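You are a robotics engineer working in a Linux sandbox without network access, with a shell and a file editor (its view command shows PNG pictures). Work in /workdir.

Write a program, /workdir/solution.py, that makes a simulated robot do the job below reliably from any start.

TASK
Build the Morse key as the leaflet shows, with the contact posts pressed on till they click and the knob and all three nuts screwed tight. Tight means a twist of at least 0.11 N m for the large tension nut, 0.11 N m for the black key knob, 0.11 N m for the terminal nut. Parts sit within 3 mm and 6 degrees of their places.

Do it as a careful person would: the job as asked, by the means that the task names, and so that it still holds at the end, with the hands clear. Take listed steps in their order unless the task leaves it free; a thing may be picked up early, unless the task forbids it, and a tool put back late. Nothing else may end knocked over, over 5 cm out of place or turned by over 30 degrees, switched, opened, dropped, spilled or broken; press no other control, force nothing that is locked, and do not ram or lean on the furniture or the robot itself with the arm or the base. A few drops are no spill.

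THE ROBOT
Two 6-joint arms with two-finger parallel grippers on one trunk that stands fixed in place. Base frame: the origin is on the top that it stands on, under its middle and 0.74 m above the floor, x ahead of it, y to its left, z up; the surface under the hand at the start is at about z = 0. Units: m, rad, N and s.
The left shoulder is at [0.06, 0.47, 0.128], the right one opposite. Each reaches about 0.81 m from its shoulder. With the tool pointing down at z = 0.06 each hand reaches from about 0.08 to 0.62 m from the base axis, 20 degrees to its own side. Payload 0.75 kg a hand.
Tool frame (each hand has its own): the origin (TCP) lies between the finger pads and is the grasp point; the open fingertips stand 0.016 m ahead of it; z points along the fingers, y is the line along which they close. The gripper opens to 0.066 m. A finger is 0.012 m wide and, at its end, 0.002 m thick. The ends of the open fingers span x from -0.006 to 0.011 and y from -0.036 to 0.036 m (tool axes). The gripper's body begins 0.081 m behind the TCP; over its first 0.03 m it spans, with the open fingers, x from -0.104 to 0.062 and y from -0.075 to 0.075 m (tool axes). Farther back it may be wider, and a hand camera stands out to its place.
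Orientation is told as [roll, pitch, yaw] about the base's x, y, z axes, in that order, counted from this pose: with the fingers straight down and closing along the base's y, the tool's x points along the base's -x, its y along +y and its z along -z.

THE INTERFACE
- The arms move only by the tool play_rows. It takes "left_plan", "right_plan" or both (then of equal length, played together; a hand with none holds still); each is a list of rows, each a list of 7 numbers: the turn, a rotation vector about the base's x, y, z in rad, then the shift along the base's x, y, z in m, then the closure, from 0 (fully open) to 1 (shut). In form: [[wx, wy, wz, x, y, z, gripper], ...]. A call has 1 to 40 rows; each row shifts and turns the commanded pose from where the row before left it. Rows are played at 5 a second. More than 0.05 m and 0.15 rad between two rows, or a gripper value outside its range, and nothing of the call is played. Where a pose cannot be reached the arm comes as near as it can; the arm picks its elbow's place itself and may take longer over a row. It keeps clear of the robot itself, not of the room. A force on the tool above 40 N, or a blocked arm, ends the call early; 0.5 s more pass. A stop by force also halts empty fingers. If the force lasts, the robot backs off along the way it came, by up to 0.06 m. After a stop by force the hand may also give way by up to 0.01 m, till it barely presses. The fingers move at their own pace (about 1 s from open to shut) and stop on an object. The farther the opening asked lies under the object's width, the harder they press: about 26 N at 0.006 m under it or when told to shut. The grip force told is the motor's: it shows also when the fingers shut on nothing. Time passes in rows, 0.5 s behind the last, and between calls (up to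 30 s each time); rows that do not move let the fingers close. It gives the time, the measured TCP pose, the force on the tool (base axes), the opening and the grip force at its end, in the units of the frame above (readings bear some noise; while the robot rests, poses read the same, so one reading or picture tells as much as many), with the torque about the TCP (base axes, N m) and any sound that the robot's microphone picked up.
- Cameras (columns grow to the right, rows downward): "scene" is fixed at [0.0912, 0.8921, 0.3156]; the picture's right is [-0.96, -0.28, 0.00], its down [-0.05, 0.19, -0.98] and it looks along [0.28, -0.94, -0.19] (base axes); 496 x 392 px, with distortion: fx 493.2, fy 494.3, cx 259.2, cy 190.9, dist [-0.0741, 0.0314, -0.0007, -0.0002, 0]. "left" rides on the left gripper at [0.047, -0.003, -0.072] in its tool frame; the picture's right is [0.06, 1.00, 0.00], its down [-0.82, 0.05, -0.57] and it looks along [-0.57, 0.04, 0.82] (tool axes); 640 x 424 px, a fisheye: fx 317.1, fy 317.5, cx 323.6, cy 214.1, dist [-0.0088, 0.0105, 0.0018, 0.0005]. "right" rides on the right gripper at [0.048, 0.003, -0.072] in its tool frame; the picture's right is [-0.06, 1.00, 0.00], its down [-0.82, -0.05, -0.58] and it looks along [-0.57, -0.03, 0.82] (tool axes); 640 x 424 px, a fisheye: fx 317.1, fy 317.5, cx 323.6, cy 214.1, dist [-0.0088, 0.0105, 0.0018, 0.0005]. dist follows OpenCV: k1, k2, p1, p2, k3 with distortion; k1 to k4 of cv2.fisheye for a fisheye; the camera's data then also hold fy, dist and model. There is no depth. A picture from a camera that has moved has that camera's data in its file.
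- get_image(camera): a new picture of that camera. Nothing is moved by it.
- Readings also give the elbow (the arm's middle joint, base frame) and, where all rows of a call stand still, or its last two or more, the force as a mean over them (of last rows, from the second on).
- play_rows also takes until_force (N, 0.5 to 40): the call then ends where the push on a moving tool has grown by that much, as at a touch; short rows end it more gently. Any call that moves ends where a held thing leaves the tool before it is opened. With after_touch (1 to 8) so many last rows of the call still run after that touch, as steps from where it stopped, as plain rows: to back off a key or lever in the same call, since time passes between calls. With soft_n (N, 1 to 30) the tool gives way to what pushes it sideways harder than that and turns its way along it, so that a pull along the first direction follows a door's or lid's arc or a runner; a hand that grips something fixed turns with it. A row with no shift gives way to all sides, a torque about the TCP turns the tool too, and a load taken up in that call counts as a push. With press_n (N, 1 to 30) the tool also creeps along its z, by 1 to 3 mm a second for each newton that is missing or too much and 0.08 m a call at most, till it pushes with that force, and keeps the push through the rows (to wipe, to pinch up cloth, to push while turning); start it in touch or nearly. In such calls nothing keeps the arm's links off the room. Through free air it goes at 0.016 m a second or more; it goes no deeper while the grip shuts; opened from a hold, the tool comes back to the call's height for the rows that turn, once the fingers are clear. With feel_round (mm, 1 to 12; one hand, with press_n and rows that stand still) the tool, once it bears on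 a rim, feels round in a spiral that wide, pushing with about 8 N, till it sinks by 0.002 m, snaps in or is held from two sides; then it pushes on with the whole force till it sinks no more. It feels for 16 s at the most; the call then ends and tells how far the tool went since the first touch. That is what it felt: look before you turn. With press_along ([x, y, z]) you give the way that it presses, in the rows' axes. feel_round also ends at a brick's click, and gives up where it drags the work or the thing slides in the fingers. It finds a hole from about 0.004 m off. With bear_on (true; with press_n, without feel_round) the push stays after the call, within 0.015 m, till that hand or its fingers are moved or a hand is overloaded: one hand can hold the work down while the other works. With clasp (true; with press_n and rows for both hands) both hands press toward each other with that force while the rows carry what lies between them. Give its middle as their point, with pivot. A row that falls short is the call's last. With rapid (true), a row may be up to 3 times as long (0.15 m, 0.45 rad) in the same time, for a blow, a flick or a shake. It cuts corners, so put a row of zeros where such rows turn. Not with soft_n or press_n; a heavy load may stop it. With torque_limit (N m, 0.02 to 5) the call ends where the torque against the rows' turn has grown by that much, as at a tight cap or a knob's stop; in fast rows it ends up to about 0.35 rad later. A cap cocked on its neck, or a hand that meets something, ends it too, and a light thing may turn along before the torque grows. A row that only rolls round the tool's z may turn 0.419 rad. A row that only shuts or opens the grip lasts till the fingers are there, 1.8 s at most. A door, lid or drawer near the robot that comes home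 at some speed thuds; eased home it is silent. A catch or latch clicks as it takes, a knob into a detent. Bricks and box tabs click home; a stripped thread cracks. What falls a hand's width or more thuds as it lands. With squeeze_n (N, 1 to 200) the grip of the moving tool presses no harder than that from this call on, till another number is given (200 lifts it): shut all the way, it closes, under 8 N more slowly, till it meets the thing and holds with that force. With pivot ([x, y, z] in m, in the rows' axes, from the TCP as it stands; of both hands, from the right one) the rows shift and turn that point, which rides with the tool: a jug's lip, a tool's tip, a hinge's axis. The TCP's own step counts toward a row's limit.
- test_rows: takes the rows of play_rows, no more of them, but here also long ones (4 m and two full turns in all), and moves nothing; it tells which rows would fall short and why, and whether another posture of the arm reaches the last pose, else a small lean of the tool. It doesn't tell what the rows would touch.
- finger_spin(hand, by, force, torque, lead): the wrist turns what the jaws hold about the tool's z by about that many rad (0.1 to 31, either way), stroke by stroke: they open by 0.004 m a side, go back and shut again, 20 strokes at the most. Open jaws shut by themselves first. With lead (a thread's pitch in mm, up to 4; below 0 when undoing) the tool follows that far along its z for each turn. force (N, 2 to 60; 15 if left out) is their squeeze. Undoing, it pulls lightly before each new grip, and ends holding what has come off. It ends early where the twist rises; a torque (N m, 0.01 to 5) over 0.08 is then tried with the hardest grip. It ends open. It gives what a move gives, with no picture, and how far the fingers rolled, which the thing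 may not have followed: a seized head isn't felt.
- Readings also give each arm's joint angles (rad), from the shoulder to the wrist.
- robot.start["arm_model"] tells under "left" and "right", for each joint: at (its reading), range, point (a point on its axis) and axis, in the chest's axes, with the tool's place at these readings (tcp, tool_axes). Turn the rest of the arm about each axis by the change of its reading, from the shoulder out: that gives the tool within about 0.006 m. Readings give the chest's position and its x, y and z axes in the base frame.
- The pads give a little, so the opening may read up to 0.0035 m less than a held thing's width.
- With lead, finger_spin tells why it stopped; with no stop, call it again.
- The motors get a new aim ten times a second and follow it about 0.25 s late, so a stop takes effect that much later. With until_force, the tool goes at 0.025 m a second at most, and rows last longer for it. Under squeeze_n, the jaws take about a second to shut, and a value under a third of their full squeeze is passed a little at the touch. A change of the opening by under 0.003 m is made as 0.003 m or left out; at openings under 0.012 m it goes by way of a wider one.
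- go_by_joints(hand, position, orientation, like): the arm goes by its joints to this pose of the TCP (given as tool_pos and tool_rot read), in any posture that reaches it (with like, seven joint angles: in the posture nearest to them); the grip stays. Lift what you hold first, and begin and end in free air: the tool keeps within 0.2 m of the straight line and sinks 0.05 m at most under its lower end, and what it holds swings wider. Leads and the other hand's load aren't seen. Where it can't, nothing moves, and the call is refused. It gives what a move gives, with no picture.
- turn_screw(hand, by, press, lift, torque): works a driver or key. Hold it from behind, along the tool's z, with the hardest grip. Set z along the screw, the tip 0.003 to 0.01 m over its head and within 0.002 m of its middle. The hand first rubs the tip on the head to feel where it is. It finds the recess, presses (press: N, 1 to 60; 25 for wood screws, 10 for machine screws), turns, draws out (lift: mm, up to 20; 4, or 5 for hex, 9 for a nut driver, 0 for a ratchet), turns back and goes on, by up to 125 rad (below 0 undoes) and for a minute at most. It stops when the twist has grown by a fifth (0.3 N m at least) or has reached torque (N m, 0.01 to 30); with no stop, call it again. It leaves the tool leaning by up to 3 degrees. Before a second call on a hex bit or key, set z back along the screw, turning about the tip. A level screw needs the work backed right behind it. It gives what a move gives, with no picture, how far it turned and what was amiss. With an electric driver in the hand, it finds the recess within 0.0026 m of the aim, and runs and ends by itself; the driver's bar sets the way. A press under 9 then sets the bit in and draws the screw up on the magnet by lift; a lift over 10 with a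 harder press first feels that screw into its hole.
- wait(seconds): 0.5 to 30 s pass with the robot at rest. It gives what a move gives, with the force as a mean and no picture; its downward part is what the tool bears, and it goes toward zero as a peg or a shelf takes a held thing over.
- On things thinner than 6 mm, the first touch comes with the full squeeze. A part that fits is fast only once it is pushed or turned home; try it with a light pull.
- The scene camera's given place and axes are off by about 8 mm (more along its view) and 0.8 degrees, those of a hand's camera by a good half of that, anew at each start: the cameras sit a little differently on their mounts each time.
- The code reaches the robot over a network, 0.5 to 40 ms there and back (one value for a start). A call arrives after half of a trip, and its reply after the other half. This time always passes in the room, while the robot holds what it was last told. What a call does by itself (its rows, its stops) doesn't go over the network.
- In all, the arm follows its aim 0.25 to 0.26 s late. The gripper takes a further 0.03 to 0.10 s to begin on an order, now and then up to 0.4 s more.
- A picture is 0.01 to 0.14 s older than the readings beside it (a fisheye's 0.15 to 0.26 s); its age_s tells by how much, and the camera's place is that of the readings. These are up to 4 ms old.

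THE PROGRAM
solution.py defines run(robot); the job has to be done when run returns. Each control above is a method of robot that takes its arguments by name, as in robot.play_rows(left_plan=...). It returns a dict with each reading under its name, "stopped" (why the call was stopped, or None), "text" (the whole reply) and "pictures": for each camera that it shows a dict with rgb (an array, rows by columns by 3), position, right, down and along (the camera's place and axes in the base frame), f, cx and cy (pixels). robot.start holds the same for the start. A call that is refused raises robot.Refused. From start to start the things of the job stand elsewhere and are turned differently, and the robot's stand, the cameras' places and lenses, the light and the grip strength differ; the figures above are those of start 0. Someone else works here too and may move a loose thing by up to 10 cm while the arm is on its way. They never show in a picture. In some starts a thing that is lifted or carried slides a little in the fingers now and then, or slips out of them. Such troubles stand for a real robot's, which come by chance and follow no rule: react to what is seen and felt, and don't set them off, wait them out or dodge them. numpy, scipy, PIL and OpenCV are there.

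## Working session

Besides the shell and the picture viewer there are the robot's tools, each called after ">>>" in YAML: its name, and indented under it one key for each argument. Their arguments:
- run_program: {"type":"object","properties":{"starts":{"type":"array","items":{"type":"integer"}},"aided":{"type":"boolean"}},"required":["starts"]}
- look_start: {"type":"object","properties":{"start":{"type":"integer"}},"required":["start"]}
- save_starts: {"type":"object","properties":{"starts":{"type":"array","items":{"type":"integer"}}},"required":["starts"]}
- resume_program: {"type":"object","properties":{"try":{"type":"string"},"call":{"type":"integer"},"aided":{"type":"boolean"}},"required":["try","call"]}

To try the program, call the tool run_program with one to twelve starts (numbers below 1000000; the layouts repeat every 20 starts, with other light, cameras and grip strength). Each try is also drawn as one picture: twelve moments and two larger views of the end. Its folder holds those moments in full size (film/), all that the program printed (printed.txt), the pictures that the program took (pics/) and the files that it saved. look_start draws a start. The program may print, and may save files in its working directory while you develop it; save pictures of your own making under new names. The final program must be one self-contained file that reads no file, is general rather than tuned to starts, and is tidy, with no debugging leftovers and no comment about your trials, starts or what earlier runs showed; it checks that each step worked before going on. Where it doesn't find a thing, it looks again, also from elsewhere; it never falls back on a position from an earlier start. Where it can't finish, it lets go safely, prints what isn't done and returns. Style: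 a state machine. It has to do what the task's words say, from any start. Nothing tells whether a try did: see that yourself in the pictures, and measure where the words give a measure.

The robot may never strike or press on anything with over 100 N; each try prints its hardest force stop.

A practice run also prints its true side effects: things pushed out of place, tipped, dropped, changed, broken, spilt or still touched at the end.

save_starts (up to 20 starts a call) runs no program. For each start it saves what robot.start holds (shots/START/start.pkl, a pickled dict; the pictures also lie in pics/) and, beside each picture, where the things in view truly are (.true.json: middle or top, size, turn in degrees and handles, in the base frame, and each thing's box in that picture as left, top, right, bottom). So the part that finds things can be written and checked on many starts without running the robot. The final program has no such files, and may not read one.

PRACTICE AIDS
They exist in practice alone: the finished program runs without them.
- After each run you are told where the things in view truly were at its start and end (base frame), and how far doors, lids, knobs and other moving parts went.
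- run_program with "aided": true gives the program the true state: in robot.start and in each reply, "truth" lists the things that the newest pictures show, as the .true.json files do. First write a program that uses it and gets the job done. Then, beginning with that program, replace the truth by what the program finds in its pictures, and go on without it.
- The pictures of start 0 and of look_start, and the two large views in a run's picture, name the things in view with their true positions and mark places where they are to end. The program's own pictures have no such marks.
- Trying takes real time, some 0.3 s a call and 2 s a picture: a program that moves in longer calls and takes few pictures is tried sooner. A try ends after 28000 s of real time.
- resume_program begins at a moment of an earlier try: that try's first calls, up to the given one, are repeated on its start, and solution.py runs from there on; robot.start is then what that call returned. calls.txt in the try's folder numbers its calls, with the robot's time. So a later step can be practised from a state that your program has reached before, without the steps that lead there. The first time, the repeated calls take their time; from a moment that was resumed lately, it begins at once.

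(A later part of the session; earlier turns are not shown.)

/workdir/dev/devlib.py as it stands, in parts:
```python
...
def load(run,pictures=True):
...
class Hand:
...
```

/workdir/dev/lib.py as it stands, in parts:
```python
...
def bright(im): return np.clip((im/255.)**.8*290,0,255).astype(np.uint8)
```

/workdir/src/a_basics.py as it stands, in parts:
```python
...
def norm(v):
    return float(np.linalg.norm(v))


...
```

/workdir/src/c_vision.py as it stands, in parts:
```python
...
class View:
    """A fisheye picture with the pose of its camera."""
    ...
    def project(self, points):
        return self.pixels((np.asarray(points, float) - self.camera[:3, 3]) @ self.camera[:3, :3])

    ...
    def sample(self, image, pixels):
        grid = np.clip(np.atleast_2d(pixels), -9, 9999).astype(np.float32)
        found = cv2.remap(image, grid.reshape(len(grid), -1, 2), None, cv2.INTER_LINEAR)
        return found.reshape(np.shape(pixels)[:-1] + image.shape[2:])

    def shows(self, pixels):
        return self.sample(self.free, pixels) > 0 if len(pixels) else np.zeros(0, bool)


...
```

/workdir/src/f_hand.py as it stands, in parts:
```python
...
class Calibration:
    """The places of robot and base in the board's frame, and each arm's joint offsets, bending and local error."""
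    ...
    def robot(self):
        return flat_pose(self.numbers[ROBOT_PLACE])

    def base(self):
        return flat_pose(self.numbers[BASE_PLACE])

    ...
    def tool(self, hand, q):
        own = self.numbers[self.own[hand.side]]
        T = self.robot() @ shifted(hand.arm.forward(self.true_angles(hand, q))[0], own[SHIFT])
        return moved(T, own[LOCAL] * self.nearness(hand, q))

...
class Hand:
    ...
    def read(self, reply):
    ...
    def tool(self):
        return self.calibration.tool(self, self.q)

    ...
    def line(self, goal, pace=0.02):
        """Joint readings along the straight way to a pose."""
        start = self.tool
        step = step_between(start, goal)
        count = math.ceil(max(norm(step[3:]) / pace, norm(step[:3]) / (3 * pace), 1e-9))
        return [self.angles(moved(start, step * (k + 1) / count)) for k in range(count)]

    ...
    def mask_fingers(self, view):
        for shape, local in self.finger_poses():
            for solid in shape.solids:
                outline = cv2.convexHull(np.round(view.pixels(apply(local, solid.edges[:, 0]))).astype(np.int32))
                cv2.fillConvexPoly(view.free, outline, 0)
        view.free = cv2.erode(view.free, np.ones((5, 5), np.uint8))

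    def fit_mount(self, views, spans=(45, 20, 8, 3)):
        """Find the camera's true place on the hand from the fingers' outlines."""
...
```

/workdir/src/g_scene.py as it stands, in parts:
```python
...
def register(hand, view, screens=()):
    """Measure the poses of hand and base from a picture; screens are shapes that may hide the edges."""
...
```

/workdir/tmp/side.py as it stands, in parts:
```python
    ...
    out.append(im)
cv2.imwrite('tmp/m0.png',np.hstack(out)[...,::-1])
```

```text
left True 504 0.58 [-0.27  0.1  -0.09  0.31  1.04  2.8 ] None
left True 879 0.58 [ 0.25  0.51  0.05  1.29 -0.96  0.55] None
left True 933 0.59 [ 0.21  0.38 -0.07  0.86 -0.73 -0.15] None
right True 380 0.57 [-0.13 -0.25  0.17 -0.03  0.51  1.55] None
right True 570 0.58 [ 0.16  0.05  0.03  0.24 -1.87 -0.51] None
right True 316 0.58 [-0.84  1.36 -0.32  0.76  4.36 -1.92] None
right True 527 0.63 [-0.    0.1   0.22 -0.39 -0.66  1.98] None
right True 886 0.6 [-0.23  0.12  0.01  0.81  0.69  1.  ] None
right True 925 0.61 [-0.31  0.23  0.    0.99  0.63  0.65] None

start 11: the program ran to its end; ended at 45 s after 30 calls; force stops 0; side effects: none; picture: runs/019_start11/film.png
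truly, at the start (base frame, m): brass bearing cradle middle [0.337, 0.07, 0.027], turned -156.0 degrees; coil spring middle [0.204, -0.037, 0.02], turned 127.0 degrees; brass key lever middle [0.415, -0.336, 0.022], turned 171.0 degrees; white bush middle [0.158, 0.048, 0.004], turned 135.0 degrees; brown finger plate middle [0.38, -0.31, 0.02], turned -90.0 degrees; green collar middle [0.169, 0.142, 0.007], turned -78.0 degrees; red collar middle [0.258, -0.289, 0.015], turned -177.0 degrees; contact post middle [0.418, 0.058, 0.017], turned 1.0 degrees; contact post middle [0.478, 0.129, 0.01], turned -4.0 degrees; large tension nut middle [0.23, 0.144, 0.017], turned 177.0 degrees; black key knob middle [0.307, -0.247, 0.024], turned -154.0 degrees; terminal nut middle [0.449, 0.208, 0.017], turned -85.0 degrees; terminal nut middle [0.383, 0.202, 0.017], turned 8.0 degrees; morse key base middle [0.32, -0.07, 0.043], turned -90.0 degrees; beige job board middle [0.32, -0.07, 0.012], turned -90.0 degrees; morse key leaflet middle [0.585, -0.07, 0.133], turned -90.0 degrees
truly, at the end (base frame, m): brass bearing cradle middle [0.337, 0.07, 0.027], turned -156.0 degrees; coil spring middle [0.204, -0.037, 0.02], turned 127.0 degrees; brass key lever middle [0.415, -0.336, 0.022], turned 171.0 degrees; white bush middle [0.158, 0.048, 0.004], turned 135.0 degrees; brown finger plate middle [0.38, -0.31, 0.02], turned -90.0 degrees; green collar middle [0.169, 0.142, 0.007], turned -78.0 degrees; red collar middle [0.258, -0.289, 0.015], turned -177.0 degrees; contact post middle [0.418, 0.058, 0.017], turned 1.0 degrees; contact post middle [0.478, 0.129, 0.01], turned -4.0 degrees; large tension nut middle [0.23, 0.144, 0.017], turned 177.0 degrees; black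 key knob middle [0.307, -0.247, 0.024], turned -154.0 degrees; terminal nut middle [0.449, 0.208, 0.017], turned -85.0 degrees; terminal nut middle [0.383, 0.202, 0.017], turned 8.0 degrees; duster middle [0.302, 0.401, 0.018], its own corners [[0.232, 0.376, 0.001], [0.18, 0.428, 0.007], [0.45, 0.407, 0.001], [0.328, 0.286, 0.001]], 28% lying open; morse key base middle [0.32, -0.07, 0.043], turned -90.0 degrees; beige job board middle [0.32, -0.07, 0.012], turned -90.0 degrees
0.8607593835625352
0.7765777707262752
(np.float64(0.31499999999999995), np.float64(-0.065), np.float64(0.06981317007977318)) 2358.8555 [[0.32, -0.07, 0.012]]
True 0.65 [  2.22  -0.46   6.02 -19.99  10.42  -0.18]
True 0.62 [-0.15  1.11  0.45  7.47 -9.04 -4.42]
left True 332 0.59 [ 0.51 -0.13 -0.49 -0.74 -3.28  4.44] None
left True 384 0.62 [ 0.16  0.4   0.21 -0.58 -0.92 -1.81] None
left True 288 0.6 [ 1.03  0.89  0.29  0.62 -5.55 -2.64] None
left True 473 0.6 [-0.14 -0.08  0.03 -1.25  0.4   0.97] None
left True 886 0.61 [ 0.26  0.25 -0.14  1.55 -1.88 -0.52] None
left True 945 0.63 [ 0.33  0.1  -0.09  1.26  1.13 -0.14] None
right True 269 0.54 [-0.34 -0.28  0.14  2.21  0.91  0.33] None
right True 549 0.6 [ 0.55 -0.04 -0.02 -0.7   0.17  0.98] None
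right True 371 0.54 [-0.21  1.22 -0.13  2.09  5.01 -1.32] None
right True 518 0.57 [-0.2   0.01  0.18 -0.48 -0.18  1.62] None
right True 886 0.55 [-0.23  0.3  -0.11  0.87  0.61  0.77] None
right True 937 0.55 [-0.14  0.47 -0.05  0.93  1.72  0.58] None

start 12: the program ran to its end; ended at 47 s after 30 calls; force stops 0; side effects: none; picture: runs/019_start12/film.png
truly, at the start (base frame, m): brass bearing cradle middle [0.494, 0.026, 0.027], turned -177.0 degrees; coil spring middle [0.335, 0.413, 0.006], turned -6.0 degrees; brass key lever middle [0.362, -0.095, 0.03], turned -90.0 degrees; white bush middle [0.321, 0.286, 0.014], turned 126.0 degrees; brown finger plate middle [0.43, -0.16, 0.02], turned -90.0 degrees; green collar middle [0.422, 0.392, 0.007], turned 139.0 degrees; red collar middle [0.271, -0.064, 0.015], turned -4.0 degrees; contact post middle [0.407, 0.192, 0.017], turned 0.0 degrees; contact post middle [0.446, 0.155, 0.017], turned -43.0 degrees; large tension nut middle [0.502, -0.166, 0.017], turned -90.0 degrees; black key knob middle [0.534, -0.237, 0.014], turned 7.0 degrees; terminal nut middle [0.286, 0.276, 0.017], turned -160.0 degrees; terminal nut middle [0.232, 0.269, 0.017], turned 165.0 degrees; morse key base middle [0.37, 0.08, 0.043], turned -90.0 degrees; beige job board middle [0.37, 0.08, 0.012], turned -90.0 degrees; morse key leaflet middle [0.635, 0.08, 0.133], turned -90.0 degrees
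truly, at the end (base frame, m): brass bearing cradle middle [0.494, 0.026, 0.027], turned -177.0 degrees; coil spring middle [0.335, 0.413, 0.006], turned -6.0 degrees; brass key lever middle [0.362, -0.095, 0.03], turned -90.0 degrees; white bush middle [0.321, 0.286, 0.014], turned 126.0 degrees; brown finger plate middle [0.43, -0.16, 0.02], turned -90.0 degrees; green collar middle [0.422, 0.392, 0.007], turned 139.0 degrees; red collar middle [0.271, -0.064, 0.015], turned -4.0 degrees; contact post middle [0.407, 0.192, 0.017], turned 0.0 degrees; contact post middle [0.446, 0.155, 0.017], turned -43.0 degrees; large tension nut middle [0.502, -0.166, 0.017], turned -90.0 degrees; black key knob middle [0.534, -0.237, 0.014], turned 7.0 degrees; terminal nut middle [0.286, 0.276, 0.017], turned -160.0 degrees; terminal nut middle [0.232, 0.269, 0.017], turned 165.0 degrees; duster middle [0.352, 0.551, 0.018], its own corners [[0.282, 0.526, 0.001], [0.23, 0.578, 0.007], [0.5, 0.557, 0.001], [0.378, 0.436, 0.001]], 28% lying open; morse key base middle [0.37, 0.08, 0.043], turned -90.0 degrees; beige job board middle [0.37, 0.08, 0.012], turned -90.0 degrees
0.8391744084830324
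0.8692130124098338
(np.float64(0.36), np.float64(0.095), np.float64(0.06981317007977318)) 3860.1328 [[0.37, 0.08, 0.012]]
True 0.62 [ -1.69  -0.87   2.97 -17.18   3.15   1.91]
True 0.63 [-0.2   0.88 -0.75 18.48 -4.78 -4.39]
left True 286 0.64 [ 0.16 -0.25 -0.37 -1.22 -2.7  -0.13] None
left True 701 0.61 [-0.42  0.1   0.06  0.74  0.26 -1.87] None
left True 391 0.62 [ 0.29  1.31  0.25  1.73 -4.58 -2.64] None
left True 541 0.61 [-0.13  0.07 -0.12 -0.55 -0.37  2.66] None
left True 885 0.59 [ 0.3   0.4   0.08  1.71 -0.32 -0.34] None
left True 909 0.62 [ 0.26  0.53 -0.07  1.87 -1.25 -0.29] None
right True 297 0.57 [-0.27  0.07  0.13 -1.32 -0.26  3.6 ] None
right True 680 0.62 [-0.09  0.3  -0.03  0.02 -0.41 -0.29] None
right True 389 0.65 [-0.53  1.44 -0.29  0.9   1.19 -2.15] None
right True 483 0.58 [ 0.02  0.15  0.16 -1.36 -1.84  1.42] None
right True 886 0.6 [-0.18  0.28 -0.01  1.44  1.46  1.21] None
right True 938 0.6 [-0.08  0.35  0.03  1.27  0.65  0.91] None

start 14: the program ran to its end; ended at 45 s after 30 calls; force stops 0; side effects: none; picture: runs/019_start14/film.png
truly, at the start (base frame, m): brass bearing cradle middle [0.476, 0.12, 0.027], turned 89.0 degrees; coil spring middle [0.462, 0.222, 0.02], turned 37.0 degrees; brass key lever middle [0.443, -0.305, 0.022], turned 127.0 degrees; white bush middle [0.33, 0.112, 0.014], turned 167.0 degrees; brown finger plate middle [0.43, -0.26, 0.02], turned -90.0 degrees; green collar middle [0.292, 0.125, 0.015], turned -19.0 degrees; red collar middle [0.284, -0.149, 0.015], turned -2.0 degrees; contact post middle [0.447, -0.112, 0.017], turned -133.0 degrees; contact post middle [0.505, 0.036, 0.017], turned -90.0 degrees; large tension nut middle [0.222, -0.044, 0.01], turned -52.0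 degrees; black key knob middle [0.382, -0.162, 0.024], turned -158.0 degrees; terminal nut middle [0.321, 0.258, 0.017], turned -14.0 degrees; terminal nut middle [0.262, 0.028, 0.017], turned -107.0 degrees; morse key base middle [0.37, -0.02, 0.043], turned -90.0 degrees; beige job board middle [0.37, -0.02, 0.012], turned -90.0 degrees; morse key leaflet middle [0.642, 0.005, 0.133], turned -91.0 degrees
truly, at the end (base frame, m): brass bearing cradle middle [0.476, 0.12, 0.027], turned 89.0 degrees; coil spring middle [0.462, 0.222, 0.02], turned 37.0 degrees; brass key lever middle [0.443, -0.305, 0.022], turned 127.0 degrees; white bush middle [0.33, 0.112, 0.014], turned 167.0 degrees; brown finger plate middle [0.43, -0.26, 0.02], turned -90.0 degrees; green collar middle [0.292, 0.125, 0.015], turned -19.0 degrees; red collar middle [0.284, -0.149, 0.015], turned -2.0 degrees; contact post middle [0.447, -0.112, 0.017], turned -133.0 degrees; contact post middle [0.505, 0.036, 0.017], turned -90.0 degrees; large tension nut middle [0.222, -0.044, 0.01], turned -52.0 degrees; black key knob middle [0.382, -0.162, 0.024], turned -158.0 degrees; terminal nut middle [0.321, 0.258, 0.017], turned -14.0 degrees; terminal nut middle [0.262, 0.028, 0.017], turned -107.0 degrees; duster middle [0.352, 0.451, 0.018], its own corners [[0.282, 0.426, 0.001], [0.23, 0.478, 0.007], [0.5, 0.456, 0.001], [0.378, 0.336, 0.001]], 28% lying open; morse key base middle [0.37, -0.02, 0.043], turned -90.0 degrees; beige job board middle [0.37, -0.02, 0.012], turned -90.0 degrees
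0.867470221547753
0.8575594276266975
(np.float64(0.365), np.float64(-0.01), np.float64(-0.13962634015954636)) 3420.549 [[0.37, -0.02, 0.012]]
True 0.67 [-1.63  4.27 -7.   29.62 28.87  3.54]
True 0.63 [ -3.32  -2.72  -1.15 -44.87 -13.36  -3.87]
left True 255 0.67 [-0.03 -0.46 -0.15 -0.91  0.18  2.27] None
left True 726 0.63 [-0.21  0.01  0.25  0.21  1.3  -1.06] None
left True 379 0.59 [ 0.55  1.54  0.15  2.03 -3.15 -2.99] None
left True 507 0.59 [-0.36 -0.07  0.05 -0.47  0.77  2.65] None
left True 883 0.6 [ 0.07  0.44 -0.05  2.22 -1.19  0.21] None
left True 935 0.62 [ 0.11  0.24 -0.14  1.34  0.14  0.07] None
right True 382 0.52 [ 0.04 -0.58  0.29  0.65 -0.14  0.28] None
right True 596 0.58 [ 0.13 -0.03 -0.04  1.22 -1.59  0.01] None
right True 335 0.54 [-0.72  1.21 -0.33  1.86  3.36 -1.6 ] None
right True 528 0.6 [-0.1   0.04  0.34 -0.04 -0.72  1.43] None
right True 888 0.59 [-0.29  0.12 -0.19  1.36  0.84  0.76] None
right True 928 0.58 [-0.29  0.23  0.01  1.33  0.21  1.08] None

start 18: the program ran to its end; ended at 47 s after 30 calls; force stops 0; side effects: none; picture: runs/019_start18/film.png
truly, at the start (base frame, m): brass bearing cradle middle [0.356, -0.213, 0.027], turned 9.0 degrees; coil spring middle [0.16, -0.012, 0.006], turned 90.0 degrees; brass key lever middle [0.275, -0.264, 0.026], turned 88.0 degrees; white bush middle [0.365, 0.124, 0.014], turned -126.0 degrees; brown finger plate middle [0.38, -0.36, 0.02], turned -90.0 degrees; green collar middle [0.318, 0.104, 0.015], turned 85.0 degrees; red collar middle [0.183, -0.182, 0.015], turned 14.0 degrees; contact post middle [0.45, 0.031, 0.017], turned 130.0 degrees; contact post middle [0.442, -0.021, 0.017], turned -153.0 degrees; large tension nut middle [0.395, -0.413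, 0.017], turned 75.0 degrees; black key knob middle [0.312, -0.321, 0.024], turned -93.0 degrees; terminal nut middle [0.156, 0.107, 0.007], turned 11.0 degrees; terminal nut middle [0.187, -0.063, 0.017], turned -27.0 degrees; duster middle [0.302, 0.351, 0.018], its own corners [[0.232, 0.326, 0.001], [0.18, 0.378, 0.007], [0.45, 0.357, 0.001], [0.328, 0.236, 0.001]], 28% lying open; morse key base middle [0.32, -0.12, 0.043], turned -90.0 degrees; beige job board middle [0.32, -0.12, 0.012], turned -90.0 degrees
truly, at the end (base frame, m): brass bearing cradle middle [0.356, -0.213, 0.027], turned 9.0 degrees; coil spring middle [0.16, -0.012, 0.006], turned 90.0 degrees; brass key lever middle [0.275, -0.264, 0.026], turned 88.0 degrees; white bush middle [0.365, 0.124, 0.014], turned -126.0 degrees; brown finger plate middle [0.38, -0.36, 0.02], turned -90.0 degrees; green collar middle [0.318, 0.104, 0.015], turned 85.0 degrees; red collar middle [0.183, -0.182, 0.015], turned 14.0 degrees; contact post middle [0.45, 0.031, 0.017], turned 130.0 degrees; contact post middle [0.442, -0.021, 0.017], turned -153.0 degrees; large tension nut middle [0.395, -0.413, 0.017], turned 75.0 degrees; black key knob middle [0.312, -0.321, 0.024], turned -93.0 degrees; terminal nut middle [0.156, 0.107, 0.007], turned 11.0 degrees; terminal nut middle [0.187, -0.063, 0.017], turned -27.0 degrees; duster middle [0.302, 0.351, 0.018], its own corners [[0.232, 0.326, 0.001], [0.18, 0.378, 0.007], [0.45, 0.357, 0.001], [0.328, 0.236, 0.001]], 28% lying open; morse key base middle [0.32, -0.12, 0.043], turned -90.0 degrees; beige job board middle [0.32, -0.12, 0.012], turned -90.0 degrees
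0.8743092084483113
0.8825319121654179
(np.float64(0.31), np.float64(-0.14), np.float64(-0.06981317007977318)) 2824.3628 [[0.32, -0.12, 0.012]]
True 0.67 [ 2.94 -0.37 -1.02 21.07 -3.74 -2.63]
True 0.7 [  1.01  -1.43  -1.15 -23.92  -5.17  -0.76]
left True 322 0.57 [ 1.06  0.08 -0.16 -3.65  0.96  5.44] None
left True 386 0.57 [-0.2   0.1   0.2  -1.17  0.11  1.05] None
left True 306 0.56 [ 0.88  1.06  0.31 -0.48 -2.66 -2.1 ] None
left True 323 0.6 [ 0.12 -0.11  0.21 -1.32  0.85  0.17] None
left True 885 0.61 [ 0.33  0.36 -0.17  1.55 -2.21  0.46] None
left True 944 0.63 [ 0.21  0.26 -0.09  1.3   0.16  0.26] None
right True 277 0.58 [-0.26 -0.2   0.28  1.89  2.71  0.45] None
right True 701 0.63 [ 0.44 -0.13  0.12 -0.32 -0.9  -0.68] None
right True 396 0.67 [-0.11  0.83 -0.02  1.85  3.99 -1.18] None
right True 512 0.64 [ 0.2   0.11  0.21 -0.36 -0.55  2.26] None
right True 883 0.59 [-0.13  0.15 -0.05  0.61 -0.56 -0.01] None
right True 933 0.6 [-0.28  0.52  0.02  1.51  2.12 -0.44] None

start 19: the program ran to its end; ended at 46 s after 30 calls; force stops 0; side effects: none; picture: runs/019_start19/film.png
truly, at the start (base frame, m): brass bearing cradle middle [0.42, 0.206, 0.027], turned -108.0 degrees; coil spring middle [0.209, 0.074, 0.02], turned 115.0 degrees; brass key lever middle [0.286, -0.1, 0.022], turned -46.0 degrees; white bush middle [0.196, 0.244, 0.014], turned 82.0 degrees; brown finger plate middle [0.38, -0.21, 0.02], turned -90.0 degrees; green collar middle [0.233, 0.293, 0.015], turned -118.0 degrees; red collar middle [0.248, -0.284, 0.007], turned -19.0 degrees; contact post middle [0.381, -0.044, 0.017], turned 113.0 degrees; contact post middle [0.339, 0.114, 0.017], turned 177.0 degrees; large tension nut middle [0.212, -0.006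, 0.017], turned 10.0 degrees; black key knob middle [0.435, -0.252, 0.024], turned 179.0 degrees; terminal nut middle [0.304, 0.168, 0.017], turned 148.0 degrees; terminal nut middle [0.319, 0.266, 0.017], turned 92.0 degrees; morse key base middle [0.32, 0.03, 0.043], turned -90.0 degrees; beige job board middle [0.32, 0.03, 0.012], turned -90.0 degrees; morse key leaflet middle [0.58, 0.032, 0.133], turned -88.0 degrees
truly, at the end (base frame, m): brass bearing cradle middle [0.42, 0.206, 0.027], turned -108.0 degrees; coil spring middle [0.209, 0.074, 0.02], turned 115.0 degrees; brass key lever middle [0.286, -0.1, 0.022], turned -46.0 degrees; white bush middle [0.196, 0.244, 0.014], turned 82.0 degrees; brown finger plate middle [0.38, -0.21, 0.02], turned -90.0 degrees; green collar middle [0.233, 0.293, 0.015], turned -118.0 degrees; red collar middle [0.248, -0.284, 0.007], turned -19.0 degrees; contact post middle [0.381, -0.044, 0.017], turned 113.0 degrees; contact post middle [0.339, 0.114, 0.017], turned 177.0 degrees; large tension nut middle [0.212, -0.006, 0.017], turned 10.0 degrees; black key knob middle [0.435, -0.252, 0.024], turned 179.0 degrees; terminal nut middle [0.304, 0.168, 0.017], turned 148.0 degrees; terminal nut middle [0.319, 0.266, 0.017], turned 92.0 degrees; duster middle [0.302, 0.501, 0.018], its own corners [[0.232, 0.476, 0.001], [0.18, 0.528, 0.007], [0.45, 0.507, 0.001], [0.328, 0.386, 0.001]], 28% lying open; morse key base middle [0.32, 0.03, 0.043], turned -90.0 degrees; beige job board middle [0.32, 0.03, 0.012], turned -90.0 degrees
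0.8188067019671212
0.8747712799678429
(np.float64(0.33499999999999996), np.float64(0.03), np.float64(0.06981317007977318)) 3104.3286 [[0.32, 0.03, 0.012]]
True 0.69 [ 0.24  2.02 -0.57  7.17  2.27  1.43]
True 0.68 [-0.48 -0.45  5.98 24.45 -9.02 -4.34]
left True 283 0.6 [ 0.07 -0.68 -0.65 -1.12 -5.91  2.46] None
left True 523 0.64 [-0.04  0.1   0.06 -1.57 -1.32  1.43] None
left True 413 0.64 [ 0.6   1.5   0.15  1.11 -3.   -1.58] None
left True 515 0.6 [ 0.02  0.   -0.14 -0.18 -0.52  3.64] None
left True 882 0.62 [ 0.39  0.39 -0.02  0.56 -0.77 -0.47] None
left True 936 0.62 [ 0.41  0.57 -0.13  0.53 -0.46 -0.49] None
right True 242 0.62 [-0.83 -0.27  0.03 -0.74  1.72  2.15] None
right True 634 0.68 [0.24 0.09 0.03 0.12 0.62 1.91] None
right True 441 0.65 [-0.34  1.27 -0.1   1.91  3.11 -1.87] None
right True 491 0.65 [-0.04 -0.08  0.24 -1.6  -0.53  1.66] None
right True 877 0.62 [-0.17  0.13 -0.09  0.88  0.95  0.86] None
right True 931 0.64 [-0.05  0.21 -0.05  1.85  0.92  1.07] None
```

```bash
cd /workdir
cat > dev/views.py <<'E'
"""Registered views from a run's log, cached."""
from lib import *
from devlib import load
import pickle
class Fake:
    def __init__(s,start): s.start=start
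def build(run):
    L=load('/workdir/runs/'+run); rb=Fake(L[0]['r']); cal=Calibration(); H={h:Hand(rb,h,cal) for h in('left','right')}
    truth={}; 
    for e in L:
        for t in e['r'].get('truth',[]):
            if 'board' in t['name']: kit=np.array([*t['centre'][:2],0])+(.0005,0,0)
    cal.numbers[:2]=-kit[:2]; last=L[0]['r']; out=[]
    for e in L[1:]:
        if e['name']!='get_image': last=e['r']; continue
        side=e['kw']['camera']; h=H[side]; h.read(last); v=View(e['r']['pictures'][side]); v.gap,v.q,v.side,v.truth,v.told_tool=h.gap,h.q,side,e['r'].get('truth',[]),h.told; out.append(v)
    for side,h in H.items():
        mine=[v for v in out if v.side==side][:7]
        if mine: h.fit_mount(mine[:1]); h.fit_mount(mine,(12,6,3))
    for rep in range(2):
        for v in out:
            h=H[v.side]; h.q,h.gap=v.q,v.gap; v.camera=h.tool@h.mount
            if rep==0: h.mask_fingers(v)
            v.ok=register(h,v); v.tool=h.tool; v.mount=h.mount; v.base=cal.base(); v.robot=cal.robot(); v.arm=h.arm
    for v in out:
        v.truth=[dict(t,centre=np.array(t['centre'])-kit) for t in v.truth]; v.image=None
    return out
def views(run):
    fn='/workdir/tmp/views_%s.pkl'%run
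    if not os.path.exists(fn): pickle.dump([v.__dict__ for v in build(run)],open(fn,'wb'))
    out=[]
    for d in pickle.load(open(fn,'rb')):
        v=View.__new__(View); v.__dict__.update(d); v.image=v.rgb.astype(np.float32); out.append(v)
    return out
SURVEYS=['019_start%d'%s for s in(0,1,4,5,6,8,10,11,12,14,18,19)]
CLOSE=['005_start%d'%s for s in(2,3,4,8,12,18)]
def ortho(V,z,x0,x1,y0,y1,cell):
    x,y=np.meshgrid(np.arange(x1,x0,-cell),np.arange(y1,y0,-cell),indexing='ij'); P=np.stack([x,y,0*x+z],-1)*MM; best=np.full(x.shape,9.); out=np.zeros(x.shape+(3,),np.uint8)
    for v in V:
        px=v.project(P); d=np.linalg.norm(P[...,:2]-v.camera[:2,3],axis=-1)+.3*v.camera[2,3]; use=v.shows(px)&(d<best); out[use]=v.sample(v.rgb,px)[use]; best[use]=d[use]
    return out
E
cat > tmp/o.py <<'E'
import sys; sys.path.insert(0,'dev')
from views import *
for r in SURVEYS+CLOSE: V=views(r); print(r,len(V),sum(v.ok for v in V),end='; ')
im=bright(ortho(views('019_start0'),12,-200,220,-380,380,.5))
for x in range(-200,220,50): cv2.putText(im,str(x),(0,int((220-x)*2)),0,.4,(255,0,0)); cv2.line(im,(0,int((220-x)*2)),(12,int((220-x)*2)),(255,0,0))
for y in range(-350,380,50): cv2.putText(im,str(y),(int((380-y)*2),12),0,.4,(255,0,0)); cv2.line(im,(int((380-y)*2),0),(int((380-y)*2),20),(255,0,0))
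cv2.imwrite('tmp/m0.png',im[...,::-1])
E
time python tmp/o.py
```

```text
019_start0 14 14; 019_start1 14 14; 019_start4 14 14; 019_start5 14 14; 019_start6 14 14; 019_start8 14 14; 019_start10 14 14; 019_start11 14 14; 019_start12 14 14; 019_start14 14 14; 019_start18 14 14; 019_start19 14 14; 005_start2 42 40; 005_start3 42 41; 005_start4 42 42; 005_start8 42 42; 005_start12 42 40; 005_start18 42 42; 
real	0m23.771s
user	0m22.679s
sys	0m1.085s
```

```bash
cd /workdir; ls; ls runs src dev; wc -l src/*.py dev/*.py
```

```text
dev
pics
runs
shots
solution.py
src
start0
tmp
dev:
__pycache__
bundle.py
cal.py
devlib.py
exp.py
kin0.py
lib.py
mock.py
sn.py
view.py
views.py

runs:
002_start1
003_start1
004_start1
004_start12
004_start16
004_start8
005_start12
005_start18
005_start2
005_start3
005_start4
005_start8
006_start1
007_start12
007_start20
007_start3
008_start12
008_start3
009_start1
009_start4
010_start1
011_start1
012_start1
013_start1
013_start8
014_start1
015_start1
016_start1
017_start1
018_start1
019_start0
019_start1
019_start10
019_start11
019_start12
019_start14
019_start18
019_start19
019_start4
019_start5
019_start6
019_start8

src:
a_basics.py
b_shapes.py
c_vision.py
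d_arm.py
e_kit.py
f_hand.py
g_scene.py
  107 src/a_basics.py
  103 src/b_shapes.py
  161 src/c_vision.py
   63 src/d_arm.py
   75 src/e_kit.py
  217 src/f_hand.py
   61 src/g_scene.py
   34 dev/bundle.py
   30 dev/cal.py
   62 dev/devlib.py
   94 dev/exp.py
   13 dev/kin0.py
   30 dev/lib.py
   28 dev/mock.py
    4 dev/sn.py
   10 dev/view.py
   41 dev/views.py
 1133 total
```

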